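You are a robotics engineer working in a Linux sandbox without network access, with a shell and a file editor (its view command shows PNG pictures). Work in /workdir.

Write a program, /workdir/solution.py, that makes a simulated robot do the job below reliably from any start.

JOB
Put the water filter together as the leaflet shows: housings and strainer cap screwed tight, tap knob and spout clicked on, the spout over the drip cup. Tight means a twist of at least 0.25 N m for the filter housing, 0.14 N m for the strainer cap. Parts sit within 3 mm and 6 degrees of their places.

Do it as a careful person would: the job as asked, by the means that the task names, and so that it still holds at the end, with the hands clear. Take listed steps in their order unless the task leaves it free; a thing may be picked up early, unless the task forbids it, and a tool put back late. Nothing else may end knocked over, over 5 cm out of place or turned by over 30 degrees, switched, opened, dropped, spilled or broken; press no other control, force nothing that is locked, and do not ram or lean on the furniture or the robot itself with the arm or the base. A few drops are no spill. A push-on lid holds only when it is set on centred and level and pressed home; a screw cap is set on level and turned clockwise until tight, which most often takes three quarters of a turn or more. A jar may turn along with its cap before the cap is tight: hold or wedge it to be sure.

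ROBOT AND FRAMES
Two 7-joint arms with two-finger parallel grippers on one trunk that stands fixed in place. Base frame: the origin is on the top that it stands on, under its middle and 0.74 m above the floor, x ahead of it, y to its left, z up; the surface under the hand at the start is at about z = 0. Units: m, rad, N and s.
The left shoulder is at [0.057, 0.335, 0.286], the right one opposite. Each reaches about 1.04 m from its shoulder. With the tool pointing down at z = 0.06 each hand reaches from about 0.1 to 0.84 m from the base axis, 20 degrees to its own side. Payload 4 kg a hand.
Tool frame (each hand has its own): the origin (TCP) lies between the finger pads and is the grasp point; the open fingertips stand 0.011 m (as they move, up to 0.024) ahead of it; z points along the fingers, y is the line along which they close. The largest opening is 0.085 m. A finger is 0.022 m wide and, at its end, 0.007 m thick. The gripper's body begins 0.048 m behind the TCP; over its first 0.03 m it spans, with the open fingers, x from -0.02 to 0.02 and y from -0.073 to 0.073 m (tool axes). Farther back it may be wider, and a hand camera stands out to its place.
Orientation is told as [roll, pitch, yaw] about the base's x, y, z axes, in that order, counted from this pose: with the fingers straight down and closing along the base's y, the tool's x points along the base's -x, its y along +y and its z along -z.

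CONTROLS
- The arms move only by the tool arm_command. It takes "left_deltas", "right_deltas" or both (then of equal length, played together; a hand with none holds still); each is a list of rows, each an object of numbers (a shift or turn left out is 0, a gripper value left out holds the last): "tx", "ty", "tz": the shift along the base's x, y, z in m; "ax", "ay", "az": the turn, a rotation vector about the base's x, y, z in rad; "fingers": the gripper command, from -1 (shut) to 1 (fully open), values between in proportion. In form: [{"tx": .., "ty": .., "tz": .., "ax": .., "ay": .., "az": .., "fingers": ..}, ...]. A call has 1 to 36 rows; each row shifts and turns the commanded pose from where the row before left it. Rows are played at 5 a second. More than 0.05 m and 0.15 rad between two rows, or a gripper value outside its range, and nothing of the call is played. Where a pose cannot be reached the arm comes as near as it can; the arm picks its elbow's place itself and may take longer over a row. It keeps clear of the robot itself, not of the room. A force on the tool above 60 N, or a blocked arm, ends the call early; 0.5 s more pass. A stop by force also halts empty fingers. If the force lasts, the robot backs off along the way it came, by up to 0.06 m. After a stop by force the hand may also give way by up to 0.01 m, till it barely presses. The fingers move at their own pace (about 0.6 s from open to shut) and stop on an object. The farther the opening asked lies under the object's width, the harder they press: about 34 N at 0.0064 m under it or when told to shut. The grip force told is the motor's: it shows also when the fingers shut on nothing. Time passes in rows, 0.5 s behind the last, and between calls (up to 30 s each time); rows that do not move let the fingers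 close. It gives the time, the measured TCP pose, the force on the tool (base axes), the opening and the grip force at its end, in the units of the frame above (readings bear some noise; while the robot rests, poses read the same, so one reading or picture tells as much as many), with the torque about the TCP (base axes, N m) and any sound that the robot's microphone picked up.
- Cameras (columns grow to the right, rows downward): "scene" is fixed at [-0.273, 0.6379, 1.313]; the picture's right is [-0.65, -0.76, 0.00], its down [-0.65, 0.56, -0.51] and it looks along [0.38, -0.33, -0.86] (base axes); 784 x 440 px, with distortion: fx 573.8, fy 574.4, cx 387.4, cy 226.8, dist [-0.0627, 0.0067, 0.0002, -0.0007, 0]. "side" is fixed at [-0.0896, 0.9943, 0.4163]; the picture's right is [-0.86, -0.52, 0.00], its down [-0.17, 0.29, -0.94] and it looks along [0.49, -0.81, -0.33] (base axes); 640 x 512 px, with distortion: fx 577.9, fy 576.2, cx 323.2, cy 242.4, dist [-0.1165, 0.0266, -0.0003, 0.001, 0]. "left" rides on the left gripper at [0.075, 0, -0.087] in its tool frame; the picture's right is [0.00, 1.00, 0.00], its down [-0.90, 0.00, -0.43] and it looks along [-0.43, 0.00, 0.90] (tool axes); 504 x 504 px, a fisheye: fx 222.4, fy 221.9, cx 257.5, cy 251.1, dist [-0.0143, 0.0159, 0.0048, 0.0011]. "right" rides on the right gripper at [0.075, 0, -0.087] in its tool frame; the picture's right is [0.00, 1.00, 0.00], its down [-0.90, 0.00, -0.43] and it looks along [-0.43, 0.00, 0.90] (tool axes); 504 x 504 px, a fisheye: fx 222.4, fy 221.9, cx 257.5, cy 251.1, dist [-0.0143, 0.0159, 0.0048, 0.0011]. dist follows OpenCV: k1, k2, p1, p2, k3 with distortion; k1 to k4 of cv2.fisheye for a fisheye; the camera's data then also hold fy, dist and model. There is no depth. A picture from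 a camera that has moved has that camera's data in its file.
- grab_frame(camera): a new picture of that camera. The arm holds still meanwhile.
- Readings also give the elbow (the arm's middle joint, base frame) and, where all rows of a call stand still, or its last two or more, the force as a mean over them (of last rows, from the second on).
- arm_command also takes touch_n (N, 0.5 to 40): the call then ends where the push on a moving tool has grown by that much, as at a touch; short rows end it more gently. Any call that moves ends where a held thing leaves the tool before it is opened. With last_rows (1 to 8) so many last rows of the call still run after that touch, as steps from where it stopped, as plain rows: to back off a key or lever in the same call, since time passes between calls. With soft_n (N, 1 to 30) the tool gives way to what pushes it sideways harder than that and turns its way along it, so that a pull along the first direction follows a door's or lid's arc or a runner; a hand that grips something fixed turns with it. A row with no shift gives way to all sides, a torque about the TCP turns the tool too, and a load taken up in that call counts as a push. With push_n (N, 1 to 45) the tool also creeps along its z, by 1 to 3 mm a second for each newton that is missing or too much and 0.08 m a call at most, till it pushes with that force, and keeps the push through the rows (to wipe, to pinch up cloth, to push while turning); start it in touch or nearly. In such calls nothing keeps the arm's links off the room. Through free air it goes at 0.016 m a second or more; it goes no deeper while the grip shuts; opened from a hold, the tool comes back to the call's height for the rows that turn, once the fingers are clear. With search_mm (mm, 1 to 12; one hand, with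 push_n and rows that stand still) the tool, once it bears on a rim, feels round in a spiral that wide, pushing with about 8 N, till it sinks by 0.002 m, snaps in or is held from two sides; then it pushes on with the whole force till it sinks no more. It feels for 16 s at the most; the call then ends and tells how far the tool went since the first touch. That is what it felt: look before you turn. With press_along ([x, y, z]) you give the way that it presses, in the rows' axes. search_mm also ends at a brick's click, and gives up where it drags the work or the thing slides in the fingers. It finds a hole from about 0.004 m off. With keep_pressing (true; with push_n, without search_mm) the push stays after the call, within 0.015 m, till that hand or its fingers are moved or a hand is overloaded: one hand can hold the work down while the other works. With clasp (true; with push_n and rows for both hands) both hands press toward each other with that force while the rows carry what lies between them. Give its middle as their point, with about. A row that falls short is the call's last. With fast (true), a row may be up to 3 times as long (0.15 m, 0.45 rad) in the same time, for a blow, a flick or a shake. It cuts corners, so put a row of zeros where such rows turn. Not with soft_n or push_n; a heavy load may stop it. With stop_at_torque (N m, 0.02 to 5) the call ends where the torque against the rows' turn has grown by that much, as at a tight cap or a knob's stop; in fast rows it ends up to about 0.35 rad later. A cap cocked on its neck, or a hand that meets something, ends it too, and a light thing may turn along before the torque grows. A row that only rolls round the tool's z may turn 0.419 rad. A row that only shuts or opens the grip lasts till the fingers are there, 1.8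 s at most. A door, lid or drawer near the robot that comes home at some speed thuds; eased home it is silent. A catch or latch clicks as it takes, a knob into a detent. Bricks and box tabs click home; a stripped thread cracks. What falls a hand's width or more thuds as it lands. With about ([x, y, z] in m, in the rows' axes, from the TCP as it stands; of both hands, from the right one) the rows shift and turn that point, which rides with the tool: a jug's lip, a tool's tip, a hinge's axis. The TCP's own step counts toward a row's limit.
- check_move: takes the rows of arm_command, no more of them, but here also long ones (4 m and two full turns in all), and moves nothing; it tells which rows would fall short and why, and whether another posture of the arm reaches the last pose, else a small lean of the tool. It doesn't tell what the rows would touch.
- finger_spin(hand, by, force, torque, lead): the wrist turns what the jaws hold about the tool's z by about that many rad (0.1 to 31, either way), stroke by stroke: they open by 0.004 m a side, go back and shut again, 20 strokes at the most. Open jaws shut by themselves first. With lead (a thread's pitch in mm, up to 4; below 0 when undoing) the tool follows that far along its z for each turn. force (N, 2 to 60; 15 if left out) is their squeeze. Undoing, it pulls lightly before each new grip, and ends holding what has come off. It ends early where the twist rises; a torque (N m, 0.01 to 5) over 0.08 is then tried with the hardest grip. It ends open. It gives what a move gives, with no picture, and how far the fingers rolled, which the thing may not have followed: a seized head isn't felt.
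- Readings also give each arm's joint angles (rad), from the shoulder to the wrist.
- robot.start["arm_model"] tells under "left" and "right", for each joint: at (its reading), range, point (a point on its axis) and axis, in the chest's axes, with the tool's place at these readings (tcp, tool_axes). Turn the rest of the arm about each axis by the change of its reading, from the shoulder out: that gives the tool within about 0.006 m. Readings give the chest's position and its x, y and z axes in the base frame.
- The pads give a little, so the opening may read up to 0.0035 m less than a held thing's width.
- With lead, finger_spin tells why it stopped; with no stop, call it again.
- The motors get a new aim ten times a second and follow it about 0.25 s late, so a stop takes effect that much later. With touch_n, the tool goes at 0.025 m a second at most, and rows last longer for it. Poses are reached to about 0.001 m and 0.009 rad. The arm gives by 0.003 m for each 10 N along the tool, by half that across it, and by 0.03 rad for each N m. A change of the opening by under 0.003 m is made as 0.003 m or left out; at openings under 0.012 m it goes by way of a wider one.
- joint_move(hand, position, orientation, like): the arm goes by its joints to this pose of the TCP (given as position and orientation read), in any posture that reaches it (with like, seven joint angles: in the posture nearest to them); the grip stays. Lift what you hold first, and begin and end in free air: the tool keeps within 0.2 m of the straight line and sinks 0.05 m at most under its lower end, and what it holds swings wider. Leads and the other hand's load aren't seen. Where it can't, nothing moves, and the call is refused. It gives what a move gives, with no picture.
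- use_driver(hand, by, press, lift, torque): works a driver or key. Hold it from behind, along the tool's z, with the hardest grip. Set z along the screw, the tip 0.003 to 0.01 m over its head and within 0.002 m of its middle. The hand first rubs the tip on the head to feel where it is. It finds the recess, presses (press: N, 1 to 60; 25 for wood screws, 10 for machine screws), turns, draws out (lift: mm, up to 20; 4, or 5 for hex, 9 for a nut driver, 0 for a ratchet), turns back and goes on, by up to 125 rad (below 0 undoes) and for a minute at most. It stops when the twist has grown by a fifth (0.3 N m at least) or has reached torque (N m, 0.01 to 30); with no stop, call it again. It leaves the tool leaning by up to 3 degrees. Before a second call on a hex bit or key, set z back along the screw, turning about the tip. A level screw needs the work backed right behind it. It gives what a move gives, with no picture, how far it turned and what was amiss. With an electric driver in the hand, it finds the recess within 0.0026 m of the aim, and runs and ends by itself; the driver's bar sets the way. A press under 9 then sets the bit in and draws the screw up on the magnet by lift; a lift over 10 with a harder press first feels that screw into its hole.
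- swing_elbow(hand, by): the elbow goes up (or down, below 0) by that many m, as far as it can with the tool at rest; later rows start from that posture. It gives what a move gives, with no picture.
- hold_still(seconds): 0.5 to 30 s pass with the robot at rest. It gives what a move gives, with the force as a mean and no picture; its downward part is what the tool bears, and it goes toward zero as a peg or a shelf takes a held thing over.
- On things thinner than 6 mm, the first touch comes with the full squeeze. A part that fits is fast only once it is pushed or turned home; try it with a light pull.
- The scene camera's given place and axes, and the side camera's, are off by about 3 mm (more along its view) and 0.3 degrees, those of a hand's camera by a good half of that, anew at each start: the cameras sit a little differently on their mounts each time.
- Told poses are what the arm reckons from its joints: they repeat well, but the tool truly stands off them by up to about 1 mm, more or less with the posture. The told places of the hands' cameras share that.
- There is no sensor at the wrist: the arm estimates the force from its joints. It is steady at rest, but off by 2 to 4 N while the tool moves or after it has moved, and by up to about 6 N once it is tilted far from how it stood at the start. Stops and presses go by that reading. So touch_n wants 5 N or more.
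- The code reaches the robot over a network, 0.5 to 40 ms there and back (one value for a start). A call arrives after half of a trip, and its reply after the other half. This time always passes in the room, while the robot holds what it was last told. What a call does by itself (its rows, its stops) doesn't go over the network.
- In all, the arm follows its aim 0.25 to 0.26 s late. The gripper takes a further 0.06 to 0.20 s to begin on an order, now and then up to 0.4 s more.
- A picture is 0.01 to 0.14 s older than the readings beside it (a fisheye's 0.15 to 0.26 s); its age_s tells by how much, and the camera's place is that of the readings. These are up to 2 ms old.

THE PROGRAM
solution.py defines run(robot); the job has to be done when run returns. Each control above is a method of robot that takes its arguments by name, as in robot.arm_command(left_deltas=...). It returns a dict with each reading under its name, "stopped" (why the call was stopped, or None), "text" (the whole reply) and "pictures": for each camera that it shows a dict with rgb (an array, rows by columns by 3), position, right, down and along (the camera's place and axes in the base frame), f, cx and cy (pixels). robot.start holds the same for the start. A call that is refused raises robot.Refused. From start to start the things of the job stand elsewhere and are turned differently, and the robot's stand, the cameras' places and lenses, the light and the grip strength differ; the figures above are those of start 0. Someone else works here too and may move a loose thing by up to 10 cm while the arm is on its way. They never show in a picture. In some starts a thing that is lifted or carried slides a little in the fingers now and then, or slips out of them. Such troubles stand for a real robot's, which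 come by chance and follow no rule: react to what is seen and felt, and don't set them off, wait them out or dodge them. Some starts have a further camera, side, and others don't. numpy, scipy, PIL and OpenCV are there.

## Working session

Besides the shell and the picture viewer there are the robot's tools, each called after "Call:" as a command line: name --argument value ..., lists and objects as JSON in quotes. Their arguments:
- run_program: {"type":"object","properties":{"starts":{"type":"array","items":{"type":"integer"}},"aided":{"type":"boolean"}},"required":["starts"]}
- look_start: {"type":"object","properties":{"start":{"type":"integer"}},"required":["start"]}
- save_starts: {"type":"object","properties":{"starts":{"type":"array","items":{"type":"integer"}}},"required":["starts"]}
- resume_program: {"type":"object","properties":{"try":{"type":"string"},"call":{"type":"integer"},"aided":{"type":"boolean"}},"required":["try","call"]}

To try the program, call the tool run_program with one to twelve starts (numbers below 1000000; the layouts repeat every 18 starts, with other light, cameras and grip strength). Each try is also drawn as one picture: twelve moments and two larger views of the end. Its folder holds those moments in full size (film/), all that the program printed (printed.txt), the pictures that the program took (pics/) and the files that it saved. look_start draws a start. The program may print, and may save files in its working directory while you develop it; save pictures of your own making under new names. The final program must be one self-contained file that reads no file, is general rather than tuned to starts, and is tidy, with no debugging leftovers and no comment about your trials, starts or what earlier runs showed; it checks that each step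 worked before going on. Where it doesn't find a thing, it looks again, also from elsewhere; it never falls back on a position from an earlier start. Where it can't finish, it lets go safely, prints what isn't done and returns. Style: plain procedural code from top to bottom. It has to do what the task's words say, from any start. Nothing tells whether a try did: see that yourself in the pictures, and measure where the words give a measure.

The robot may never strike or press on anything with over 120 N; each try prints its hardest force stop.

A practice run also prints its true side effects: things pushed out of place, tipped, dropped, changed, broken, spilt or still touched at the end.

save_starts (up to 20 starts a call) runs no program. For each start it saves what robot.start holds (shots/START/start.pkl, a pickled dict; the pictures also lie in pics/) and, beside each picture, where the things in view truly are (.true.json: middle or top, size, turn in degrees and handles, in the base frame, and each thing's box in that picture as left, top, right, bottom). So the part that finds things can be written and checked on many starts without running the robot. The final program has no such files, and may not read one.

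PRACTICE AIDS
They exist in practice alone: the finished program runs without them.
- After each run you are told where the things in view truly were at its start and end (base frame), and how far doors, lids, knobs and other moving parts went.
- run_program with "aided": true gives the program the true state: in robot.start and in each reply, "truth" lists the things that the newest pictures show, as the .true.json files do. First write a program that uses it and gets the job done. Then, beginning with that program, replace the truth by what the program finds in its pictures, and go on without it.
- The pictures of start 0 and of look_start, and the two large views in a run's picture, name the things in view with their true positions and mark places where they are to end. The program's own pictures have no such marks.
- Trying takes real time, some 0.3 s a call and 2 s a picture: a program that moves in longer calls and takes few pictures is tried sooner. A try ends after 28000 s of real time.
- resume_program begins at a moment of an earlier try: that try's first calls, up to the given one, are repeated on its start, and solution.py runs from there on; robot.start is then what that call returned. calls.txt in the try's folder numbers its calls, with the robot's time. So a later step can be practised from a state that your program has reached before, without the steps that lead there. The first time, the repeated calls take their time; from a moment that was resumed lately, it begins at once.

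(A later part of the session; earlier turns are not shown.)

```bash
cd /workdir && cat src/h_look.py
```

```text
# ---------------------------------------------------------------- keeping track of things

# Places and headings of the left hand for looking over the table; the right hand mirrors them.
LOOKOUTS = [[(.35, .15, .33, -1.57), (.24, .08, .33, -2.6), (.5, .1, .35, 0),
             (.48, .38, .35, .3), (.33, .4, .33, 1.57), (.16, .46, .42, 2.9)],
            [(.3, .42, .33, 2.2), (.45, .4, .33, 1), (.42, .25, .33, -.5), (.3, .02, .33, -1.2), (.2, .15, .33, -2.9)]]
# The plainest parts are sought first, so that the others are not mistaken for them.
SEARCH_ORDER = ('carbon cartridge', 'mineral cartridge', 'knob', 'ring', 'cap', 'spout',
                'sediment cartridge', 'housing', 'cup', 'strainer')


def lookouts(hand, tour):
    side = W['arm'][hand]['side']
    return [pose((x, side * y, z), spin(Z, np.pi + side * heading) @ DOWN) for x, y, z, heading in LOOKOUTS[tour]]


def look_around(hand, place):
    """Pictures of one place from three sides, taken by turning the hand about its own axis as near to it as is safe."""
    shoulder = W['arm'][hand]['shoulder'] * (1, 1, 0)
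    balls = np.vstack([finger_balls(OPEN), hand_balls(OPEN), *load_balls(hand)])
    for inward, height in itertools.product((0, .06, .12, .18), (.2, .26, .33)):
        out = (place + inward * unit((.25, -.1, 0) - place)) * (1, 1, 0) - shoulder
        q = inverse(hand, pose(shoulder + unit(out) * np.clip(np.linalg.norm(out), .27, .6) + height * Z, DOWN))[0]
        goals = np.array([np.r_[q[:6], roll * np.sign(joints(hand)[6] + 1e-6)] for roll in (2.1, 0, -2.1)])
        if clearance(hand, goals, balls, room(load(hand))).min() > .02:
            return [look(hand) for goal in goals if make_way(hand) and travel_by_joints(hand, goal)]
    return []


def forget(things):
    W['things'] = [thing for thing in W['things'] if not any(thing is gone for gone in things)]


def loose_parts():
    return [thing for thing in W['things'] if thing['kind'] in SEARCH_ORDER and 'seat' not in thing and 'held' not in thing]


def missing(kind):
    return sum(step[0] == kind for step in STEPS) - len(things_of(kind))


def move_base(T):
    W['base']['pose'] = T
    for thing in W['things']:
        if 'seat' in thing:
            thing['pose'] = T @ thing['seat']


def find_base(scan):
    found = find_large('base', scan, circle(120))
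    if found and 'base' not in W:
        W['base'] = found[0]
        W['things'] += found
        calibrate(W['base'], STANDING, scan['views'], scan['screens'])
    elif found:
        move_base(found[0]['pose'])
    return bool(found)


def high_side(ring, views):
    """The direction in which the pictures show a ring to have caught on its socket's rim, or None."""
    options, others = [dict(ring, pose=T) for T in ring['pose'] @ HANGING], screens(ring)
    shares = [fit(option, views, (.001, .001, .001, .05, .05, .05), others) for option in options]
    flat = fit(dict(ring), views, (.002, .002, .001, .005, .005, .005), others)
    hangs = max(shares) > max(flat, KINDS['ring']['sure'])
    return -unit(options[np.argmax(shares)]['pose'][:3, 2] * (1, 1, 0)) if hangs else None


def sits(thing, views):
    """Whether the pictures show a part on its seat and the right way up, as far as they can show it."""
    if 'fast' in thing and (thing['kind'] not in CLICKS or thing.get('heard')):
        return True
    seen, others, views = dict(thing), screens(thing), views_near(views, middle(thing))
    if thing['kind'] == 'strainer':
        return np.median(light_in_neck(views) or [1]) > .52
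    views = [view for view in views if in_sight(thing, view, others) > .3]
    if not views:
        return True
    share = fit(seen, views, (.002, .002, .001, .005, .005, .005), others) / KINDS[thing['kind']]['sure']
    flipped = 'mouth' in KINDS[thing['kind']] and right_way_round(seen, views, others) < 0
    hangs = thing['kind'] == 'ring' and high_side(thing, views) is not None
    return share > (.6 if thing['kind'] == 'spout' else .7) and apart(seen['pose'], thing['pose']) < .005 and not (flipped or hangs)


def check_seats(views):
    """Forgets the parts that are no longer on their seats."""
    forget([thing for thing in W['things'] if 'seat' in thing and not sits(thing, views)])


def survey(views=()):
    """Finds everything afresh, and looks from other places and right up to the edges if something stays unseen."""
    views = list(views)
    for tour, margin in enumerate((.025, -.005)):
        for hand in (W['hand'], other(W['hand'])):
            if width(hand) > .02:
                play(hand, fingers(0))
            views += [look(hand) for T in lookouts(hand, tour) if travel(hand, T)]
            W['hand'] = hand
        if not things_of('leaflet'):
            W['things'] += find_large('leaflet', make_scan(views, (.3, -.5), (.9, .4)), np.arange(-.3, .31, .03))
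            W['table'] = find_table(make_scan(views, (-.22, -1), (.86, .86)))
        scan = make_scan(views, W['table'][0] + margin, W['table'][1] - margin)
        if not find_base(scan):
            continue
        forget(things_of('tray'))
        scan['maps'].clear()
        W['things'] += find_large('tray', scan, circle(120)[:60], 2)
        check_seats(views)
        for thing in loose_parts():
            settle(thing, views_near(views, middle(thing)), screens(thing))
            if thing['match'] < KINDS[thing['kind']]['sure']:
                forget([thing])
        for share in (1, .7):
            for kind in SEARCH_ORDER:
                find_parts(kind, scan, missing(kind), share)
        for ring in things_of('ring'):
            note_rails(ring)
        if not any(missing(kind) for kind in SEARCH_ORDER):
            break


def note_rails(ring):
    """A ring that lies raised on a tray rests on two rails."""
    for tray in things_of('tray'):
        if covers(tray, ring['pose'][:3, 3]) and ring['pose'][2, 3] > .012:
            forget([rails for rails in things_of('rails') if apart(rails['pose'], ring['pose']) < .04])
            W['things'].append(dict(kind='rails', pose=pose((*ring['pose'][:2, 3], 0), tray['pose'][:3, :3])))


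def find_again(thing):
    """Seeks a part that is no longer where it was: nearby first, then all over the table."""
    forget([thing])
    place = middle(thing)
    low, high = np.maximum(place[:2] - .19, W['table'][0] + .025), np.minimum(place[:2] + .19, W['table'][1] - .025)
    W['hand'] = min(HANDS, key=lambda hand: np.linalg.norm(place - W['arm'][hand]['shoulder']) + .1 * (hand != W['hand']))
    views = look_around(W['hand'], place)
    if len(views) < 2 or not find_parts(thing['kind'], make_scan(views, low, high), 1, 1):
        survey(views)


def follow_base(view, around, least=.42):
    """Fits the base to a picture, most closely around one place on it; False if it is not where it was."""
    base = dict(kind='base', pose=on_base(np.eye(4)))
    base['pose'][2, 3], others = 0, screens(W['base'])
    if fit(base, [view], (.01, .01, .0007, .003, .003, .05), others, (7, 5, 3, 2, 2), pose(around)) < least:
        return in_sight(base, view, others) < .12
    move_base(base['pose'])
    return True


def find_base_again(hand):
    views = []
    for T in sorted(lookouts(hand, 0), key=lambda T: apart(T, W['base']['pose']))[:4]:
        views += [look(hand)] if travel(hand, T) else []
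    centre = W['base']['pose'][:2, 3]
    return find_base(make_scan(views, centre - .35, centre + .35))


def follow_parts(view, target):
    """Fits the loose parts around the target to a picture, and gives the first that is not where it was.

    A part that was missed here before and then found again from several sides is taken on trust.
    """
    for thing in sorted(loose_parts(), key=lambda thing: apart(thing['pose'], target['pose'])):
        others, seen = screens(thing), dict(thing)
        if thing is target or (apart(thing['pose'], target['pose']) < .16 and in_sight(thing, view, others) > .7):
            settle(seen, [view], others, (7, 5, 3, 2, 2))
            share = seen['match'] / KINDS[thing['kind']]['sure']
            if share > (.6 if thing is target else .9):
                thing.update(seen)
                if thing['kind'] == 'ring':
                    note_rails(thing)
            elif (share < .3 or thing is target) and not doubts(thing):
                return thing
    return None


def look_from_side(thing, hand):
    """The free hand's picture of the held part, taken across the pads as nearly as there is room for, in a list."""
    free, place = other(hand), middle(thing)
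    R = np.array([spin(Z, heading) @ spin(Y, lean) @ spin(Z, roll) @ DOWN
                  for heading, lean, roll in itertools.product(circle(24), (1.3, 1.1, .9), circle(4))])
    T = pose(place - R @ (CAMERA + .26 * Z), R)
    goals, slack = inverse(free, T)
    holder = arm_solids(hand, joints(hand)) + arm_solids(hand, inverse(hand, raised(tool(hand), -.12))[0])
    space = clearance(free, goals, np.vstack([finger_balls(OPEN), hand_balls(OPEN)]), room() + holder).min(1)
    cameras = carry(T, [CAMERA])[:, 0]
    cost = np.abs(goals - joints(free)).max(1) - 4 * np.abs(R[:, :, 2] @ tool(hand)[:3, 1]) - 20 * space
    usable = [i for i in np.argsort(cost) if slack[i] > .1 and space[i] > .02
              and unhidden(place[None], cameras[i], screens(thing) + TRUNK).all()]
    return [look(free)] if any(travel_by_joints(free, goals[i]) for i in usable[:3]) else []


def follow_load(thing, hand, views):
    """Fits the held part to pictures, and tells whether they show it as it was gripped.

    It may have slid down or swung between the pads, but that has to show clearly.
    """
    T, kind = tool(hand), thing['kind']
    pads, others, sure = backed(T, -.015), screens(thing), KINDS[kind]['sure']
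    turns = (.1, .05, .05) if kind == 'ring' else (.004, .03, .004)
    thing['pose'] = T @ thing['gripped']
    gripped, shown = core(thing), sum(in_sight(thing, view, others) for view in views) + .01
    options = [(max(.5 * sure, match(thing, views, others)), thing['pose'])]
    downs = unit(-np.array([T[2, :3], thing['gripped'][:3, :3] @ thing['taken from'][2, :3]]) * (1, 0, 1))
    slides = [0 * Z] + [length * down for down in downs[:1 + (downs[0] @ downs[1] < .95)] for length in (.006, .011, .016)]
    for slide, angle in itertools.product(slides, (0, .15, -.15, .35, -.35)):
        slid = dict(thing, pose=shifted(thing['pose'], T[:3, :3] @ slide))
        seen = dict(thing, pose=pads @ pose(R=spin(X if kind == 'ring' else Y, angle)) @ np.linalg.inv(pads) @ slid['pose'])
        share = fit(seen, views, (.001, .001, .001, *turns), others, (7, 5, 3, 2, 2), pads)
        # A pose gains nothing by hiding the edges that do not match.
        share -= max(0, share - .4 * sure) * max(0, 1 - sum(in_sight(seen, view, others) for view in views) / shown)
        moved = np.linalg.norm(core(seen) - core(slid), axis=1).max()
        options.append((share - (.1 * slide.any() + .3 * moved / (moved + .008)) / len(views) ** 2, seen['pose']))
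        if len(options) == 2 and len(views) == 1 and options[1][0] > .9 * sure:
            break
    share, thing['pose'] = max(options, key=lambda option: option[0])
    thing['held'] = np.linalg.inv(T) @ thing['pose']
    return share > .6 * sure and np.linalg.norm(core(thing) - gripped, axis=1).max() < .007


def calibrate_hand(hand):
    """Looks at the base from all round, once for each hand, which shows exactly where its camera sits."""
    if hand in W['calibrated']:
        return
    views, base, before = look_around(hand, W['base']['pose'][:3, 3]), dict(W['base']), dict(W['mount'])
    calibrate(base, (.02, .02, .0003, .005, .005, .1), views, screens(W['base']))
    if len(views) == 3 and match(base, views, screens(W['base'])) > .3:
        W['calibrated'].add(hand)
    else:
        W['mount'] = before
```

```bash
cd /workdir && cat src/j_job.py; cat dev/z_debug.py; cat dev/build.sh
```

```text
# ---------------------------------------------------------------- handling parts

def holds(hand, thing):
    return width(hand) > thing['across'] - .004


def rise(hand):
    line(hand, raised(tool(hand), max(0, HIGH + .024 - tool(hand)[2, 3])))


def withdraw(hand):
    """Draws the open hand back along its fingers and up."""
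    T = tool(hand)
    feel(hand, backed(T, .02), force=12)
    line(hand, backed(T, NEAR))
    line(hand, over(T))


def sink(hand, height):
    """Lowers the tool gently until it bears, at most to this height."""
    feel(hand, raised(tool(hand), height - tool(hand)[2, 3]), .002, 6, .006)


def press(hand, force, **options):
    play(hand, [{}] * 6, push_n=force, press_along=[0, 0, -1], **options)


def approach(thing, hand, T, opening=None):
    """Brings the fingers to a part, looking at it on the way; False if that has to be planned anew."""
    calibrate_hand(hand)
    grip, start = np.linalg.inv(thing['pose']) @ T, thing['pose']
    if not travel(hand, over(T)):
        W['failed'].append((hand, T))
        return False
    W['hand'] = hand
    play(hand, fingers(opening or KINDS[thing['kind']]['opening']))
    for back in (NEAR, 0)[int(apart(over(T), backed(T, NEAR)) < .04):]:
        gone = follow_parts(look(hand), thing)
        T = thing['pose'] @ grip
        changed = thing['pose'][:3, 2] @ start[:3, 2] < .99 or apart(thing['pose'], start) > .015
        if gone or changed or rate(hand, thing, T, .04, opening, .1) == np.inf:
            rise(hand)
            if gone:
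                W['gone'].append(gone)
                find_again(gone)
            elif not changed:
                W['failed'].append((hand, T))
            return False
        if back == 0:
            line(hand, backed(T, NEAR), .005)
        if feel(hand, backed(T, back)) > .0025:
            W['failed'].append((hand, T))
            withdraw(hand)
            return False
    return True


def nudge(thing):
    """Pushes or rolls a part out of a tight spot with the shut fingertips; False if there is no way to."""
    plan = plan_nudge(thing)
    if plan is None:
        return False
    hand, T, stroke, rolling = plan
    if approach(thing, hand, T, .001):
        if rolling:
            sink(hand, tool(hand)[2, 3] - .012)
            play(hand, rows_of(stroke, 0 * Z, .003), push_n=5, press_along=[0, 0, -1])
            # The fingertips leave slowly and square to its surface, or they would set it rolling back.
            line(hand, shifted(tool(hand), .004 * (Z + unit(stroke))), .0005)
        else:
            feel(hand, shifted(tool(hand), stroke), .004, 10)
            line(hand, shifted(tool(hand), -.005 * unit(stroke)))
        feel(hand, raised(tool(hand), .02), force=12)
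        withdraw(hand)
        find_again(thing)
    return True


def pick(thing, hand, T, across):
    """Grips a part and lifts it to the height of travel."""
    nominal = np.linalg.inv(T) @ thing['pose']
    if not approach(thing, hand, T):
        return False
    thing['across'], thing['taken from'], T = across, thing['pose'], tool(hand)
    play(hand, fingers(across - .01))
    if holds(hand, thing) and width(hand) < across + .004:
        thing['held'] = thing['gripped'] = np.linalg.inv(T) @ thing['pose']
        thing['held'][1, 3] = nominal[1, 3]
        if feel(hand, raised(T, .025), force=12) < .003 or not holds(hand, thing):
            line(hand, raised(T, lift_of(thing['kind'], thing['pose'])), .02)
            thing.pop('askew', None)
            return True
        line(hand, T, .005)
        del thing['held']
        if thing['kind'] in CLICKS and any(stands_at(thing, seat) for kind, _, seat in STEPS if kind == thing['kind']):
            thing['fast'] = True
    W['failed'].append((hand, T))
    play(hand, fingers(KINDS[thing['kind']]['opening']))
    withdraw(hand)
    if 'fast' not in thing:
        W['gone'].append(thing)
        find_again(thing)
    return False


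def aim(thing, goal, near):
    """The tool's pose that brings the held part to the goal, turned as little as may be from the pose near."""
    options = goal @ turns_of(thing['kind'], 180) @ np.linalg.inv(thing['held'])
    return options[(options[:, :3, :3] * near[:3, :3]).sum((1, 2)).argmax()]


def line_up(thing, hand, goal, seat, again):
    """Carries the held part to just over its goal, or its seat if it has one, and gives the tool's pose for it there, or None."""
    for attempt in range(3):
        goal = goal if seat is None else on_base(seat)
        (cost,), (T,) = rate_site(hand, thing, goal, np.linalg.inv(thing['held'])[None], .3)
        lift = lift_of(thing['kind'], goal)
        if cost == np.inf or not holds(hand, thing):
            return None
        if not travel(hand, raised(T, lift)):
            W['failed'].append((hand, T))
            continue
        for height, lower in ((lift, .028), (.028, .012)):
            view = look(hand)
            if not holds(hand, thing):
                return None
            if height == lift and (not follow_load(thing, hand, [view]) or thing['kind'] == 'spout' or again or attempt):
                follow_load(thing, hand, look_from_side(thing, hand) + [look(hand)])
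            if seat is not None and not follow_base(view, goal[:3, 3], .42 if height == lift and not attempt else .25):
                line(hand, raised(T, lift))
                find_base_again(hand)
                break
            goal = goal if seat is None else on_base(seat)
            before, T = T, aim(thing, goal, T)
            if apart(T, before) > .004 and rate(hand, thing, T, lift, margin=.1) == np.inf:
                line(hand, raised(before, lift))
                break
            line(hand, raised(T, height), .005)
            if lower < .02:
                return T
            if feel(hand, raised(T, lower)) > .003:
                line(hand, raised(T, lift))
                break
    return None


def set_down(hand, T, beyond, short, search):
    """Lowers the held part from just over T until it bears, feeling for its hole if told to and if it stays too high."""
    height, W['clicked'] = T[2, 3], False
    if feel(hand, raised(T, .006), .004) < .002:
        feel(hand, raised(T, -beyond), .002, 6, beyond + .002)
    if search and tool(hand)[2, 3] > height + short:
        press(hand, 9, search_mm=5)
        sink(hand, height - beyond)
    return tool(hand)[2, 3] < height + short or W['clicked']


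def click_home(hand):
    """Presses the held part on, and tells whether it clicked or at least withstands a light pull."""
    for force in (24, 32):
        if not W['clicked']:
            press(hand, force)
    # The first pull only takes the push off.
    return W['clicked'] or all(feel(hand, raised(tool(hand), .008), .001, 8) > .004 for _ in range(2))


def put(thing, hand, goal, seat=None):
    """Sets the held part down, on its way or on its seat, and lets go; False if it is still held or was lost."""
    kind, drop, clicks = thing['kind'], 0, seat is not None and thing['kind'] in CLICKS
    if seat is not None:
        drop = LET_GO.get(kind, 0)
    elif kind == 'spout' and goal[2, 2] > .99 and covers(W['base'], goal[:3, 3]):
        seat, drop = pose((*SPOUT_SOCKET, .0375), on_base(np.eye(4))[:3, :3].T @ goal[:3, :3]), .003
    for attempt in range(3):
        T = line_up(thing, hand, goal, None if seat is None else raised(seat, drop), attempt > 0)
        if T is None:
            break
        beyond = .016 if seat is None else .012 if kind == 'ring' else 0 if drop else .004
        short = .016 if seat is None else SHORT.get(kind, .008)
        down = set_down(hand, T, beyond, short, seat is not None and kind != 'ring')
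        if down and holds(hand, thing) and (not clicks or click_home(hand)):
            thing['pose'] = goal if seat is None else on_base(seat)
            if clicks:
                thing.update(fast=True, heard=W['clicked'])
            elif kind == 'spout' and drop:
                thing['pose'] = thing['pose'] @ LOOSE
            del thing['held']
            play(hand, fingers(KINDS[kind]['opening']))
            withdraw(hand)
            return True
        feel(hand, raised(tool(hand), .03), force=15)
        line(hand, raised(T, lift_of(kind, goal)))
    return False


def put_aside(thing, hand):
    """Gets rid of a part that could not be fitted in the grip that it has; if it fell, everything is sought anew."""
    spots = [spot for lying in (False, True) for spot in free_spots(thing, lying, 3)] if holds(hand, thing) else []
    if any(holds(hand, thing) and put(thing, hand, spot) for spot in spots + [thing['taken from']]):
        return
    let_go(hand)
    survey(look_around(hand, tool(hand)[:3, 3]))


def let_go(hand):
    """Lowers what the hand still holds until it rests on something, and leaves it there."""
    thing = load(hand)
    if thing and holds(hand, thing):
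        feel(hand, raised(tool(hand), .02 - tool(hand)[2, 3]), force=6)
        play(hand, fingers(KINDS[thing['kind']]['opening']))
        withdraw(hand)
    forget([thing])
    rise(hand)


def fetch(kind, seat):
    """Brings a part of this kind to its seat or one stage nearer to it; False if no way to is seen.

    One that blocks the seat comes first.
    """
    parts = [thing for thing in loose_parts() if thing['kind'] == kind]
    place = solids_of([dict(kind=kind, pose=on_base(seat))])
    parts = [thing for thing in parts if gap(core(thing), place).min() < min(KINDS[kind]['radius'], .02) + .005] or parts
    plans = [(thing, plan_move(thing, on_base(seat))) for thing in parts]
    plans = [(plan[0], thing, *plan[1:]) for thing, plan in plans if plan]
    if not plans:
        return any(nudge(thing) for thing in parts)
    _, thing, hand, T, across, spot = min(plans, key=lambda plan: plan[0])
    where = (on_base(seat), seat) if spot is None else (spot,)
    if pick(thing, hand, T, across) and not put(thing, hand, *where):
        put_aside(thing, hand)
    return True


# ---------------------------------------------------------------- making parts fast

def come_over(thing, grip, opening, strokes, across=0 * Z):
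    """Brings an open hand over a part on the base, and gives the hand, its pose at the part and its stroke, or None."""
    for attempt in range(3):
        plan = plan_twist(thing, grip, opening, strokes, across)
        if plan is None:
            break
        hand, T, stroke = plan
        calibrate_hand(hand)
        if not travel(hand, over(T)):
            W['failed'].append((hand, T))
            continue
        W['hand'] = hand
        play(hand, fingers(opening))
        view = look(hand)
        if not follow_base(view, thing['pose'][:3, 3], .25 if attempt else .42):
            find_base_again(hand)
            continue
        seen = dict(thing)
        if thing['kind'] in THREADS and fit(seen, [view], (.002, .002, .0005, .003, .003, .003), screens(thing)) < .3:
            break
        T[:2, 3] = seen['pose'][:2, 3]
        line(hand, over(T), .005)
        return hand, T, stroke
    return None


def unhook(ring, high):
    """Draws the high side of a ring off its socket's rim with one fingertip, and pushes the ring down with both."""
    plan = come_over(ring, backed(pose(.0025 * Z, DOWN), tip(.049)), .049, [5], high)
    if plan:
        hand, T, _ = plan
        feel(hand, shifted(T, .024 * Z - .009 * high))
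        sink(hand, T[2, 3] + .012)
        play(hand, [{}] * 3 + rows_of(.01 * high, 0 * Z, .001), push_n=8, press_along=[0, 0, -1])
        feel(hand, raised(T, -.001), .003, 10)
        # The fingers open wide first, or they might take the ring up with them.
        play(hand, rows_of(.003 * Z, 0 * Z, .003) + fingers(.07))
        line(hand, raised(T, .03), .01)
        rise(hand)


def height_of_top(hand, about):
    """Feels with the shut fingertips how high the top of the part under the hand is."""
    play(hand, fingers(0))
    ahead = -(finger_balls(0)[:, :3] @ tool(hand)[2, :3]).min()
    feel(hand, pose((*about[:2], about[2] + .01 + ahead), tool(hand)[:3, :3]))
    sink(hand, about[2] - .004 + ahead)
    height = tool(hand)[2, 3] - ahead
    withdraw(hand)
    return height


def screw(thing):
    """Turns a housing or the cap clockwise, stroke by stroke, and tells whether it is tight."""
    spec, (pitch, tight), turns = KINDS[thing['kind']], THREADS[thing['kind']], thing.get('turns', 0)
    across, home = 2 * spec['radius'], raised(thing['seat'], -pitch * (TURNS - turns))
    grip = backed(pose((spec['half'] - .018 - pitch * (TURNS - turns)) * Z, DOWN), tip(across))
    plan = come_over(thing, grip, spec['opening'], (160, 125, 90, 60, 40))
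    if plan is None:
        return False
    hand, T, stroke = plan
    going, stops, told = feel(hand, raised(T, pitch * (TURNS - turns))) < .003, 0, tool(hand)
    while going and stops < 2 and turns < TURNS + 1.5:
        start = raised(T, pitch * max(0, TURNS - turns))
        line(hand, start, told=told)
        play(hand, fingers(across - .008))
        before, going = tool(hand), abs(width(hand) - across) < .004
        if going:
            sinking = -pitch * np.clip(TURNS - turns, 0, stroke / 2 / np.pi) * Z
            free = play(hand, rows_of(sinking, -stroke * Z, .01), stop_at_torque=tight)
            told = pose(start[:3, 3] + sinking, spin(Z, -stroke) @ start[:3, :3]) if free else tool(hand)
            gained = -turn_between(before[:3, :3], tool(hand)[:3, :3])[2]
            turns, stops = turns + gained / 2 / np.pi, 0 if free else 1 if gained > .6 else stops + 1
            if gained > 1:
                # The part has swung the hand about the thread's true axis: the next stroke is centred on that.
                R = spin(Z, -gained)[:2, :2]
                T[:2, 3] = np.linalg.solve(np.eye(2) - R, tool(hand)[:2, 3] - R @ before[:2, 3])
        play(hand, fingers(spec['opening']))
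    withdraw(hand)
    done = stops >= 2 and abs(turns - TURNS) < .5
    if going and not done:
        # The turns do not add up, so the part's height has to tell how far down its thread it is.
        top = on_base(home)[:3, 3] + spec['half'] * Z
        left = np.clip((height_of_top(hand, top) - top[2]) / pitch, 0, TURNS)
        done, turns = left < 1, TURNS - left
    thing['turns'] = TURNS if done else min(turns, TURNS)
    thing['seat'] = raised(home, pitch * (TURNS - thing['turns']))
    return done


def finish(thing, step):
    """Presses or screws down a part that stands on its seat, and counts the step as done once it is seen to be."""
    kind, _, seat = STEPS[step]
    thing.setdefault('seat', seat)
    move_base(W['base']['pose'])
    if kind in THREADS and screw(thing):
        for part in W['things']:
            if 'seat' in part and np.allclose(part['seat'][:2, 3], seat[:2, 3]):
                part['fast'] = True
    move_base(W['base']['pose'])
    for tries_left in (2, 1, 0):
        view = look(W['hand'])
        if not follow_base(view, thing['pose'][:3, 3], .33):
            find_base_again(W['hand'])
        high = high_side(thing, [view]) if kind == 'ring' and tries_left else None
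        if high is None:
            break
        unhook(thing, high)
    if not sits(thing, [view]):
        find_again(thing)
    elif 'fast' in thing or kind not in THREADS:
        thing['step'] = step


# ---------------------------------------------------------------- the job

def steps_left():
    return sorted(set(range(len(STEPS))) - {thing.get('step') for thing in W['things']})


def advance(step):
    """Does the next thing that a step of the leaflet needs; False if nothing could be tried."""
    kind, _, seat = STEPS[step]
    for thing in things_of(kind):
        upright = (abs(thing['pose'][2, 2]) if 'either_way' in KINDS[kind] else thing['pose'][2, 2]) > .98
        if stands_at(thing, seat) and upright and (kind not in CLICKS or 'fast' in thing):
            finish(thing, step)
            return True
    return fetch(kind, seat)


def assemble():
    """Works through the leaflet, always at the first step that is not done, and looks the filter over at the end."""
    effort, step = np.zeros(len(STEPS)), None
    while steps_left() and effort.max() < 20:
        if step != steps_left()[0]:
            step, W['failed'] = steps_left()[0], []
        effort[step] += 1
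        if not advance(step):
            effort[step] += 5
            W['gone'] += [dict(thing) for thing in loose_parts() if thing['kind'] == STEPS[step][0]]
            survey()
        if not steps_left():
            check_seats(look_around(W['hand'], on_base(pose((*CUP_RING, 0)))[:3, 3]))


def run(robot):
    W.clear()
    W.update(robot=robot, now=robot.start, things=[], gone=[], failed=[], hand='left', calibrated=set(), clicked=False,
             mount={hand: np.eye(4) for hand in HANDS}, table=np.array([(-.1, -.6), (.66, .42)]))
    load_arms(robot.start)
    try:
        for hand in HANDS:
            play(hand, fingers(0) + rows_of(max(0, .33 - tool(hand)[2, 3]) * Z, 0 * Z, .03))
        survey()
        if 'base' in W:
            assemble()
    except robot.Refused as refusal:
        print('The robot refused a move:', refusal)
        let_go(W['hand'])
    for hand in HANDS:
        park(hand)
    left = [STEPS[step][1] for step in steps_left()]
    print('Not fitted: ' + ', '.join(left) if left else 'The water filter is put together.')


# ================================================================ development only
import os, pickle, re, resource, time, traceback
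np.set_printoptions(precision=1, suppress=True, linewidth=200)
_START = int(re.search(r'start(\d+)', os.getcwd()).group(1)) if 'start' in os.getcwd() else -1
_LOG = open('log.txt', 'w')
_D = dict(depth=0, truth=[], n=0, looks=[])
_NAME = {'sealing ring': 'ring', 'filter housing': 'housing', 'mesh strainer': 'strainer', 'strainer cap': 'cap', 'tap knob': 'knob',
         'drip cup': 'cup', 'water filter base': 'base', 'water filter leaflet': 'leaflet'}


def _log(*a):
    _LOG.write('%6.1f %s%s\n' % (W['now']['time'], ' ' * _D['depth'], ' '.join(str(x) for x in a)))
    _LOG.flush()


def _centre(thing):
    T = thing['pose']
    if thing['kind'] == 'base':
        return carry(T, [(0, 0, .029)])[0]
    if thing['kind'] == 'spout':
        return carry(T, [(-.037, 0, .068)])[0]
    return T[:3, 3]


def _err(thing):
    c = _centre(thing)
    same = [t for t in _D['truth'] if _NAME.get(t['name'], t['name']) == thing['kind']]
    tilt = np.degrees(np.arccos(np.clip(abs(thing['pose'][2, 2]), 0, 1)))
    if not same:
        return '%s@%s tilt %.0f' % (thing['kind'][:4], c * 1000, tilt)
    t = min(same, key=lambda t: np.linalg.norm(c - t['centre']))
    s = '%s@%s err %s tilt %.1f/%s' % (thing['kind'][:4], np.round(c * 1000), (c - t['centre']) * 1000, tilt, t['tilt'])
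    if thing['kind'] == 'base':
        s += ' yaw %.1f/%s' % (np.degrees(np.arctan2(thing['pose'][1, 0], thing['pose'][0, 0])), t['yaw'])
    return s


def _short(x):
    if isinstance(x, dict) and 'kind' in x:
        return x['kind'][:4]
    if isinstance(x, dict):
        return 'view'
    if isinstance(x, np.ndarray) and x.shape == (4, 4):
        return '<%s %.0fdeg>' % (np.round(x[:3, 3] * 1000, 1), np.degrees(np.arccos(min(1, abs(x[2, 2])))))
    if isinstance(x, (tuple, list)):
        return '(' + ','.join(_short(y) for y in x[:6]) + ')'
    if isinstance(x, (float, np.floating)):
        return '%.4g' % x
    return str(x)


def _wrap(name, after=None, enter=True):
    inner = globals()[name]

    def outer(*a, **k):
        if enter:
            _log('>' + name, *[_short(x) for x in a])
        _D['depth'] += 1
        t0 = time.process_time()
        try:
            r = inner(*a, **k)
        finally:
            _D['depth'] -= 1
        if name == 'find_parts' and not a[2]:
            return r
        _log('<' + name, _short(r), after(r, *a) if after else '', '[cpu %.1f]' % (time.process_time() - t0) if time.process_time() - t0 > 1 else '')
        return r
    globals()[name] = outer


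_call = call


def call(control, **arguments):
    _D['n'] += 1
    if W['now']['time'] > _ONLY.get('limit', 2000):
        raise TimeoutError('sim time limit')
    try:
        r = _call(control, **arguments)
    except Exception as e:
        _log('#%d' % _D['n'], control, 'REFUSED', e)
        raise
    hand = arguments.get('hand') or ('left' if 'left_deltas' in arguments else 'right')
    now = W['now']
    if control != 'hold_still':
        rows = arguments.get(hand + '_deltas', [])
        extra = {k: v for k, v in arguments.items() if k not in ('hand', 'position', 'orientation', 'like', hand + '_deltas')}
        tot = np.array([sum(row.get(k, 0) for row in rows) for k in ('tx', 'ty', 'tz', 'ax', 'ay', 'az')]) * (1000, 1000, 1000, 57.3, 57.3, 57.3)
        _log('#%d' % _D['n'], control[:5], hand[0], '%dx%s' % (len(rows), tot) if rows else '', extra or '', '->', np.array(now[hand + '_position']) * 1000,
             'F', np.array(now[hand + '_ft_force']), 'Tz %.2f' % now[hand + '_torque'][2], 'w %.1f' % (1000 * width(hand)),
             'STOP: ' + str(now['stopped']) if now['stopped'] else '', 'HEARD ' + str(now['heard']) if 'heard' in now else '')
    return r


def look(hand):
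    call('hold_still', seconds=.5)
    reply = W['robot'].grab_frame(camera=hand)
    _D['n'] += 1
    _D['truth'] = reply.get('truth', [])
    picture = reply['pictures'][hand]
    view = make_view(picture, hand, W['now'])
    view['n'] = len(_D['looks'])
    _log('#%d' % _D['n'], 'LOOK', view['n'], hand[0])
    _D['looks'].append(0)
    state = {k: v for k, v in W.items() if k not in ('robot', 'now')}
    os.makedirs('looks', exist_ok=True)
    pickle.dump((dict(picture, rgb=cv2.imencode('.png', picture['rgb'], [cv2.IMWRITE_PNG_COMPRESSION, 1])[1]), hand,
                 {k: v for k, v in W['now'].items() if k not in ('truth', 'pictures', 'text')}, state, _D['truth']),
                open('looks/%03d.pkl' % view['n'], 'wb'))
    return view


_fit = fit


def fit(*a, **k):
    _D['match'] = _fit(*a, **k)
    return _D['match']


def _things(r, *a):
    return '\n' + '\n'.join('          %s m%.2f' % (_err(t), t.get('match', 0)) for t in W['things'] if t['kind'] not in ('rails', 'ghost')) + '\n table %s' % (W['table'].ravel() * 1000)


_wrap('survey', _things)
_wrap('follow_base', lambda r, *a: _err(W['base']) + ' m%.2f' % _D['match'], False)
_wrap('follow_parts', lambda r, view, t: _err(t) + ' m%.2f' % t.get('match', 0), False)
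_wrap('follow_load', lambda r, t, *a: _err(t) + ' m%.2f' % _D['match'], False)
_wrap('sits', lambda r, t, *a: _err(t) + ' m%.2f' % _D['match'], False)
_wrap('calibrate_hand', lambda r, h: '%s %s %s' % (h in W['calibrated'], W['mount'][h][:3, 3] * 1000, turn_between(np.eye(3), W['mount'][h][:3, :3]) * 1000))
_wrap('high_side', lambda r, t, *a: _err(t), False)
_wrap('plan_move', None, False)
_wrap('route', None, False)
_wrap('plan_nudge', None, False)
_wrap('find_parts', lambda r, *a: ' | '.join(_err(t) + ' m%.2f' % t.get('match', 0) for t in r), False)
_wrap('screw', lambda r, t: 'turns %s' % t.get('turns'))
for _name in ('advance', 'finish', 'nudge', 'pick', 'put', 'put_aside', 'set_down', 'find_again', 'find_base_again', 'unhook', 'check_seats', 'height_of_top', 'click_home', 'let_go', 'look_from_side'):
    _wrap(_name)

_RNG = np.random.default_rng(_START + _ONLY.get('seed', 0))
_D['drops'], _D['when'] = {}, None


def _drop(moment):
    thing = load(W['hand'])
    if thing and _D['when'] == moment:
        _D['when'] = None
        _log('FORCED DROP', moment, thing['kind'])
        play(W['hand'], fingers(KINDS[thing['kind']]['opening'] + .01))
        play(W['hand'], [{}] * 2 + fingers(0))


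_pick, _swing, _look = pick, swing, look


def pick(thing, hand, T, across):
    kind, fake = thing['kind'], np.eye(4)
    _D['inject'] = spin(Z, _RNG.uniform(0, 7)) @ X * _ONLY.get('inject', 0) * (kind == 'ring')
    if _ONLY.get('slide', {}).get(kind, 0) > _D.get('slid', 0):
        pads = pose((0, 0, .015))
        s, a = _RNG.uniform(.004, .014), _RNG.uniform(-.17, .17)
        fake = pads @ pose((0, 0, -s), spin(Y, a)) @ np.linalg.inv(pads)
        _log('FAKE SLIDE %.1f mm %.1f deg' % (1000 * s, np.degrees(a)))
    if kind == 'spout' and _ONLY.get('twist'):
        a = _ONLY['twist'] * (1 if _START % 2 else -1)
        fake = np.linalg.inv(T) @ thing['pose'] @ pose(R=spin(Z, a)) @ np.linalg.inv(thing['pose']) @ T
        _log('FAKE TWIST %.1f deg' % np.degrees(a))
    r = _pick(thing, hand, T @ fake, across)
    if r and not np.allclose(fake, np.eye(4)):
        _D['slid'] = _D.get('slid', 0) + 1
        thing['true grip'] = thing['held']
        thing['held'] = thing['gripped'] = fake @ thing['held']
    if r and _D['drops'].get(kind, 0) < _ONLY.get('drop', {}).get(kind, 0) and not _D.get('owed') == kind:
        _D['drops'][kind] = _D['drops'].get(kind, 0) + 1
        _D['when'] = _RNG.choice(['lift', 'swing', 'look'])
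        _drop('lift')
    return r


_aim = aim


def aim(thing, goal, near):
    return shifted(_aim(thing, goal, near), _D.get('inject', 0))


def swing(hand, goal, *a):
    if load(hand) and _D['when'] == 'swing' and hand == W['hand']:
        _D['when'] = None
        _swing(hand, joints(hand) + _RNG.uniform(.3, .8) * (goal - joints(hand)))
        _D['when'] = 'swing'
        _drop('swing')
        return False
    return _swing(hand, goal, *a)


def look(hand):
    _drop('look')
    return _look(hand)


if _ONLY.get('ghost'):
    KINDS['ghost'] = dict(solids=[*[post(*s, DECK, .147, .027) for s in SOCKETS], post(*NECK, DECK, .073, .018), post(*TAP, DECK, .061, .016),
                                  post(*CUP_RING, DECK, .06, .024)])
    _assemble = assemble

    def assemble():
        W['things'].append(dict(kind='ghost', seat=np.eye(4), fast=True, pose=W['base']['pose'], step=-1))
        _assemble()


_run = run


def run(robot):
    if _START in _ONLY or 'steps' in _ONLY:
        _left = steps_left
        globals()['steps_left'] = lambda: [step for step in _left() if step in _ONLY.get(_START, _ONLY.get('steps'))]
    try:
        _run(robot)
    except TimeoutError:
        print('debug time limit')
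    except Exception:
        _log(traceback.format_exc())
        print(traceback.format_exc()[-600:])
    print('sim %.0f s, cpu %.0f s, %d MB, %d calls' % (W['now']['time'], time.process_time(), resource.getrusage(resource.RUSAGE_SELF).ru_maxrss / 1024, _D['n']))
#!/bin/bash
# build.sh            -> clean solution.py ;  build.sh '{start:[steps]}' -> with the debug tail
cd /workdir
python - "$@" <<'PY'
import glob,sys
s='\n\n\n'.join(open(f).read().strip('\n') for f in sorted(glob.glob('src/[a-y]_*.py')))+'\n'
if len(sys.argv)>1: s+='\n_ONLY = '+sys.argv[1]+'\n'+open('dev/z_debug.py').read()
open('solution.py','w').write(s); compile(s,'solution.py','exec'); print(s.count('\n'),'lines')
PY
```

```bash
cd /workdir && cat dev/off.py dev/t80.py dev/t81.py dev/t76.py dev/lg.sh dev/ev.sh dev/ed.py; ls runs | tail -50 | tr '\n' ' '; df -h . | tail -1
```

```text
import sys,pickle,time; sys.path.insert(0,'/workdir/dev')
from sv import survey as load_survey, truth, save, grid
import glob
for f in sorted(glob.glob('/workdir/src/[a-y]_*.py')): exec(compile(open(f).read(),f,'exec'))
NAME={'sealing ring':'ring','filter housing':'housing','mesh strainer':'strainer','strainer cap':'cap','tap knob':'knob','drip cup':'cup','water filter base':'base','water filter leaflet':'leaflet','cartridge tray':'tray','spout tray':'tray'}
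def true_pose(t):
    kind=NAME.get(t['name'],t['name']); c=np.array(t['centre']); y=np.radians(t['yaw'])
    if kind=='base': T=pose((*c[:2],0),spin(Z,y))
    elif kind=='tray': T=pose((*c[:2],0),spin(Z,y+np.pi/2))
    elif kind=='leaflet': T=pose((*c[:2],0),spin(Z,y+np.pi/2))@pose((-.0965,0,0))
    elif kind=='spout': T=pose((*c[:2],.004),spin(Z,y+np.pi/2))@pose((.040,0,0),spin(Y,-.035))
    elif t['tilt']>60: T=pose(c,spin(Z,y)@spin(Y,np.pi/2))
    else: T=pose(c)
    return dict(kind=kind,pose=T)
def setup(k):
    W.clear(); load_arms(pickle.load(open('/workdir/shots/%d/start.pkl'%k,'rb'))); W['mount']={h:np.eye(4) for h in HANDS}
def views_of(k):
    return [make_view(p,HANDS[i//6],r) for i,(p,r,_) in enumerate(load_survey(k))]
def rgb_of(v,dim=True):
    im=v['image'][...,:3].astype(float); m=1-v['image'][...,3:]/255
    if dim: im=im*(1-.5*m)+m*np.array([60,0,60])
    return np.clip(im,0,255).astype(np.uint8)
def overlay(v,things,zoom=2,at=None,size=60,others=(),dim=True):
    im=rgb_of(v,dim); o=np.zeros(2)
    if at is not None:
        c=project(v,np.array(at,float)); o=np.round(c)-size; im=cv2.warpAffine(im,np.array([[1,0,-o[0]],[0,1,-o[1]]],float),(2*size,2*size))
    im=cv2.resize(im,None,fx=zoom,fy=zoom,interpolation=cv2.INTER_CUBIC)
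    for t in things:
        P,out,px,off,cl=edges(t,v,2,others)
        for uv,c in zip((project(v,P)-o+.5)*zoom-.5,cl):
            cv2.circle(im,(int(uv[0]*16),int(uv[1]*16)),16,(255,255,0) if c>.4 else (255,0,255),-1,16,4)
    return im

def load_look(run,n,restore=True):
    pic,hand,rd,state,tr=pickle.load(open('/workdir/runs/%s/looks/%03d.pkl'%(run,n),'rb'))
    pic['rgb']=cv2.imdecode(pic['rgb'],1)
    if restore: W.clear(); W.update(state); W['now']=rd
    v=make_view(pic,hand,rd); v['truth']=tr; v['now']=rd; v['state']=state; return v
def n_looks(run): return len(glob.glob('/workdir/runs/%s/looks/*.pkl'%run))
# before / after single-view settle of the spout: RUN:n ...
__name__='x'; exec(open('/workdir/dev/off.py').read())
ims=[]
for a in sys.argv[1:]:
    run,n=a.split(':'); v=load_look(run,int(n)); sp=things_of('spout')[0]; oth=screens(sp); c=middle(sp)
    m0=match(sp,[v],oth); s=dict(sp); settle(s,[v],oth,(7,5,3,2,2))
    yaw=lambda T: round((np.degrees(np.arctan2(T[1,0],T[0,0]))+90)%360-180)
    tr=[t for t in v['truth'] if t['name']=='spout']
    print(a,'m %.2f -> %.2f'%(m0,s['match']),'yaw',yaw(sp['pose']),yaw(s['pose']),'true',[(t['yaw'],t['tilt']) for t in tr],'sight %.2f %.2f'%(in_sight(sp,v,oth),in_sight(s,v,oth)))
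    for t in (sp,s):
        im=overlay(v,[t],1.5,at=c,size=120,others=oth,dim=False); cv2.putText(im,a[4:],(2,14),0,.5,(255,255,0)); ims.append(im)
save('/workdir/dev/a.png',grid(ims,4))
# replay the spout search on the looks of one survey: RUN t0 t1
__name__='x'; exec(open('/workdir/dev/off.py').read())
np.set_printoptions(precision=1,suppress=True,linewidth=200)
KINDS['ghost']=dict(solids=[])
def looks_between(run,t0,t1):
    return [int(l.split()[3]) for l in open('/workdir/runs/%s/log.txt'%run) if ' LOOK ' in l and t0<=float(l.split()[0])<=t1]
def case(run,t0,t1):
    ns=looks_between(run,t0,t1); V=[load_look(run,n) for n in ns]; forget(things_of('spout')); W['gone']=[]
    tr=[t for v in V for t in v['truth'] if t['name']=='spout'][-1]
    return V,tr,make_scan(V,W['table'][0]+.025,W['table'][1]-.025)
if len(sys.argv)>1 and sys.argv[0].endswith('t81.py'):
    ims=[]
    for a in sys.argv[1:]:
        run,t0,t1=a.split(':'); V,tr,scan=case(run,float(t0),float(t1)); c=np.array(tr['centre']); print(a,len(V),tr,W['table'].ravel()*1000)
        for r,poses in enumerate(guesses_for('spout',scan,10)):
            d=[np.linalg.norm(carry(T,[(-.037,0,.068)])[0]-c) for T in poses]
            for k in np.argsort(d)[:2]:
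                if d[k]>.04: continue
                th=dict(kind='spout',pose=poses[k]); vs=views_near(V,middle(th)); oth=screens()+TRUNK; settle(th,vs,oth); m=th['match']; try_askew(th,vs,oth)
                print(' round',r,'rank',k,'d %.0f'%(1000*d[k]),'m %.2f -> %.2f'%(m,th['match']),'err',(carry(th['pose'],[(-.037,0,.068)])[0]-c)*1000,within(th,scan['area']),has_room(th))
        for v in views_near(V,c)[:3]: ims.append(overlay(v,[],2,at=c,size=70))
        m=ridges(top_view(scan,.006,.0025)); i,j=((c[:2]-scan['area'][0])/.0025).astype(int); m=np.pad(m,50)[i:i+100,j:j+100]
        ims.append(cv2.resize(np.dstack([np.uint8(m*500)]*3),(280,280)))
    save('/workdir/dev/a.png',grid(ims,4))
# spout in the recorded surveys: true match, and the best false match when the true place is blocked
__name__='x'; exec(open('/workdir/dev/off.py').read())
np.set_printoptions(precision=1,suppress=True,linewidth=200)
LOOKOUTS[1]=[]; wrap=lambda a:(a+180)%360-180
for k in [int(a) for a in sys.argv[1:]] or range(18):
    setup(k); V=views_of(k); it=iter(V); W.update(things=[],gone=[],hand='left',table=None)
    width=lambda h:0; travel=lambda h,T:True; look=lambda h:next(it)
    t0=time.time(); survey(); t=[x for x in truth(k) if x['name']=='spout'][0]; s='#%d %.0fs missing %s'%(k,time.time()-t0,[kd for kd in SEARCH_ORDER if missing(kd)])
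    for th in things_of('spout'):
        T=th['pose']; s+=' err %s yaw %.1f m%.2f'%((carry(T,[(-.0385,0,.0686)])[0]-t['centre'])*1000,wrap(np.degrees(np.arctan2(T[1,0],T[0,0]))-90-t['yaw']),th['match'])
        forget([p for p in loose_parts() if p['kind'] in SEARCH_ORDER[6:]])
        f=find_parts('spout',make_scan(V,W['table'][0]+.025,W['table'][1]-.025),1,.3)
        s+=' false '+' '.join('%s m%.2f'%(x['pose'][:3,3]*1000,x['match']) for x in f)
    print(s,flush=True)
#!/bin/bash
# lg.sh RUN [from] [to] : compact log
grep -v "joint .*Tz [-0-9.]* w [-0-9.]*  $\|<route (\|LOOK" runs/$1/log.txt | awk -v a=${2:-0} -v b=${3:-99999} '/^ *[0-9]+\.[0-9] /{t=$1} t>=a && t<=b' | sed 's/ 1x\[0. 0. 0. 0. 0. 0.\]/ grip/; s/STOP: stopped in row \([0-9]*\) ([a-z]* hand): /STOP\1 /; s/the force on the tool changed.*/touch/; s/the torque grew.*/torque/; s/  */ /g; s/arm_c //' | cut -c1-${W:-190}
#!/bin/bash
# ev.sh RUN : notable events
grep -v "advance\|calibrate_hand\|<route (\|LOOK" runs/$1/log.txt | grep "left the\|<pick False\|>put_aside\|>find_again\|>find_base_again\|<plan_nudge\|REFUSED\|<set_down False\|<screw False\|>survey\|<follow_parts [a-z]\|<put False\|<route None\|<find_parts (.*@\|>unhook\|<click_home False\|sits False\|follow_base False\|FORCED\|Traceback" | awk '$1>100' | sed 's/  */ /g; s/arm_c //; s/joint_move REFUSED/REFUSED/' | cut -c1-${W:-150}
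def sub(p,a,b,n=1):
    s=open('/workdir/src/'+p).read(); assert s.count(a)>=1,(p,a); assert n==0 or s.count(a)==n,(p,a,s.count(a)); open('/workdir/src/'+p,'w').write(s.replace(a,b))
def redef(p,name,text):
    import re
    s=open('/workdir/src/'+p).read(); a=s.index('def %s('%name); m=re.search(r'\n\n\n(?=\S)',s[a:]); b=a+m.start() if m else len(s.rstrip())
    open('/workdir/src/'+p,'w').write(s[:a]+text.strip('\n')+s[b:])
029_start70 029_start71 029_start72 029_start73 029_start74 029_start75 029_start76 030_start66 031_start69 031_start75 032_start65 032_start66 032_start67 032_start68 032_start69 032_start70 032_start71 032_start72 032_start73 032_start74 032_start75 032_start76 033_start52 033_start53 033_start54 033_start55 033_start56 033_start57 033_start58 033_start59 034_start52 034_start53 034_start54 034_start55 034_start56 034_start57 034_start58 034_start59 035_start77 035_start78 035_start79 035_start80 035_start81 035_start82 035_start83 035_start84 035_start85 035_start86 035_start87 035_start88 /dev/vda        252G   13G   69G  16% /
```

```bash
cd /workdir && for k in 52 53 54 55 56 57 58 59; do echo "== $k: $(tail -2 runs/034_start$k/printed.txt | tr '\n' ' ')"; W=135 dev/ev.sh 034_start$k | head -24; done
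```

```text
== 52: The water filter is put together. sim 692 s, cpu 80 s, 205 MB, 332 calls 
 147.7 FORCED DROP look spout
 151.8 <put False 
 151.8 >put_aside spou right
 175.8 >survey (view,view,view)
 238.6 <find_parts (spou) spou@[ 283. -288. 53.] err [ 3.8 -0.6 3. ] tilt 82.8/98 m0.39 [cpu 4.5]
 302.1 <pick False 
 323.1 <pick False 
 362.5 <route None 
 362.5 <route None 
 362.5 <route None 
 418.8 <pick False 
 429.3 <pick False 
 450.6 >find_again spou
 470.1 <find_parts (spou) spou@[ 399. -262. 33.] err [-1.5 -2. 4.5] tilt 68.4/113 m0.41 [cpu 1.5]
 470.1 <pick False [cpu 1.8]
== 53: debug time limit sim 700 s, cpu 95 s, 204 MB, 313 calls 
 146.5 FORCED DROP swing spout
 149.2 <put False 
 149.2 >put_aside spou right
 167.9 >survey (view,view,view)
 237.0 <find_parts (spou) spou@[377. -53. 11.] err [-1.8 1.1 -0. ] tilt 84.9/95 m0.47 [cpu 3.8]
 270.9 <pick False 
 331.6 #142 joint l -> [444. 107.1 188.1] F [ 1.3 -1.2 -0.6] Tz -0.05 w 0.0 STOP: stopped (left hand): the held thing left the tool; th
 331.6 <put False 
 331.6 >put_aside spou left
 354.9 >survey (view,view,view)
 425.1 <find_parts (spou) spou@[457. 157. 15.] err [0. 2.7 3.6] tilt 86.0/89 m0.46 [cpu 4.0]
 425.1 <find_parts (hous) hous@[484. 178. 27.] err [0.1 0.9 0.2] tilt 89.5/90 m0.70 [cpu 2.6]
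 519.5 <follow_parts spou spou@[431. 343. 15.] err [-1.4 2.4 5.1] tilt 85.7/94 m0.31 
 520.3 >find_again spou
 539.6 >survey (view,view,view)
 606.9 <find_parts (spou) spou@[ 218. -444. 10.] err [-213.6 -785.2 0.3] tilt 85.0/94 m0.30 [cpu 3.0]
 606.9 <pick False [cpu 18.6]
 606.9 <plan_nudge None [cpu 9.5]
 606.9 >survey
== 54: The water filter is put together. sim 499 s, cpu 58 s, 205 MB, 236 calls 
 151.9 FORCED DROP look spout
 156.1 <put False 
 156.1 >put_aside spou right
 178.7 >survey (view,view,view)
 242.1 <find_parts (spou) spou@[ 345. -120. 30.] err [ 2.1 -0.1 0.9] tilt 85.0/93 m0.48 [cpu 9.0]
== 55: The water filter is put together. sim 411 s, cpu 45 s, 170 MB, 197 calls 
 149.5 FORCED DROP swing spout
 151.9 <put False 
 151.9 >put_aside spou right
 175.3 >survey (view,view,view)
 238.8 <find_parts (spou) spou@[ 387. -254. 30.] err [ 2. 2.5 -0.5] tilt 89.3/90 m0.44 [cpu 3.8]
== 56: The water filter is put together. sim 502 s, cpu 55 s, 176 MB, 238 calls 
 150.2 FORCED DROP look spout
 153.8 <put False 
 153.8 >put_aside spou right
 177.5 >survey (view,view,view)
 240.9 <find_parts (spou) spou@[ 325. -384. 16.] err [ 3.3 -1. -2. ] tilt 86.8/88 m0.51 [cpu 3.8]
 240.9 <find_parts (hous) hous@[ 151. -230. 27.] err [ 1.3 -0.6 0.3] tilt 89.5/90 m0.74 [cpu 2.4]
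 319.7 <route None 
== 57: The water filter is put together. sim 397 s, cpu 44 s, 177 MB, 185 calls 
 141.9 FORCED DROP swing spout
 144.5 <put False 
 144.5 >put_aside spou right
 167.5 >survey (view,view,view)
 236.3 <find_parts (spou) spou@[ 377. -465. 15.] err [1. 1.4 0.8] tilt 85.7/94 m0.47 [cpu 4.1]
== 58: debug time limit sim 703 s, cpu 133 s, 221 MB, 296 calls 
 143.8 FORCED DROP look spout
 147.6 <put False 
 147.6 >put_aside spou right
 171.8 >survey (view,view,view)
 235.8 <find_parts (spou) spou@[221. 235. 70.] err [-38.9 559.9 25.4] tilt 2.0/127 m0.28 [cpu 2.6]
 265.9 <follow_parts spou spou@[221. 235. 70.] err [-38.9 559.9 25.4] tilt 2.0/127 m0.28 
 266.7 >find_again spou
 298.4 >survey (view,view,view)
 447.9 <find_parts (spou) spou@[ 333. -608. 70.] err [ 73.3 -282.5 25.5] tilt 2.0/127 m0.29 [cpu 2.8]
 447.9 <pick False [cpu 40.2]
 478.2 <follow_parts spou spou@[ 333. -608. 70.] err [ 73.3 -282.5 25.5] tilt 2.0/127 m0.29 
 479.1 >find_again spou
 500.0 >survey (view,view,view)
 650.7 <find_parts (spou) spou@[320. -75. 46.] err [ 59.9 250.4 0.8] tilt 85.5/127 m0.31 [cpu 4.6]
 650.7 <pick False [cpu 43.5]
 680.9 <follow_parts spou spou@[320. -75. 46.] err [ 59.9 250.4 0.8] tilt 85.5/127 m0.31 
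 681.7 >find_again spou
== 59: Not fitted: spout sim 690 s, cpu 90 s, 205 MB, 311 calls 
 143.2 FORCED DROP swing spout
 146.0 <put False 
 146.0 >put_aside spou right
 169.9 >survey (view,view,view)
 238.8 <find_parts (spou) spou@[ 340. -367. 12.] err [ 2.8 1.1 -0.3] tilt 81.3/85 m0.48 [cpu 3.9]
 341.0 <follow_parts spou spou@[ 421. -250. 102.] err [-47.2 -67.1 86.2] tilt 4.6/96 m0.43 
 341.9 >find_again spou
 364.4 >survey (view,view,view)
 437.3 <find_parts (spou) spou@[ 468. -186. 17.] err [-0.2 -2.8 1.3] tilt 83.4/96 m0.49 [cpu 9.6]
 437.3 <pick False [cpu 16.0]
 437.3 <plan_nudge None [cpu 3.5]
 437.3 >survey
 525.1 <plan_nudge None [cpu 3.4]
 525.1 >survey
 603.4 <plan_nudge None [cpu 3.5]
 603.4 >survey
```

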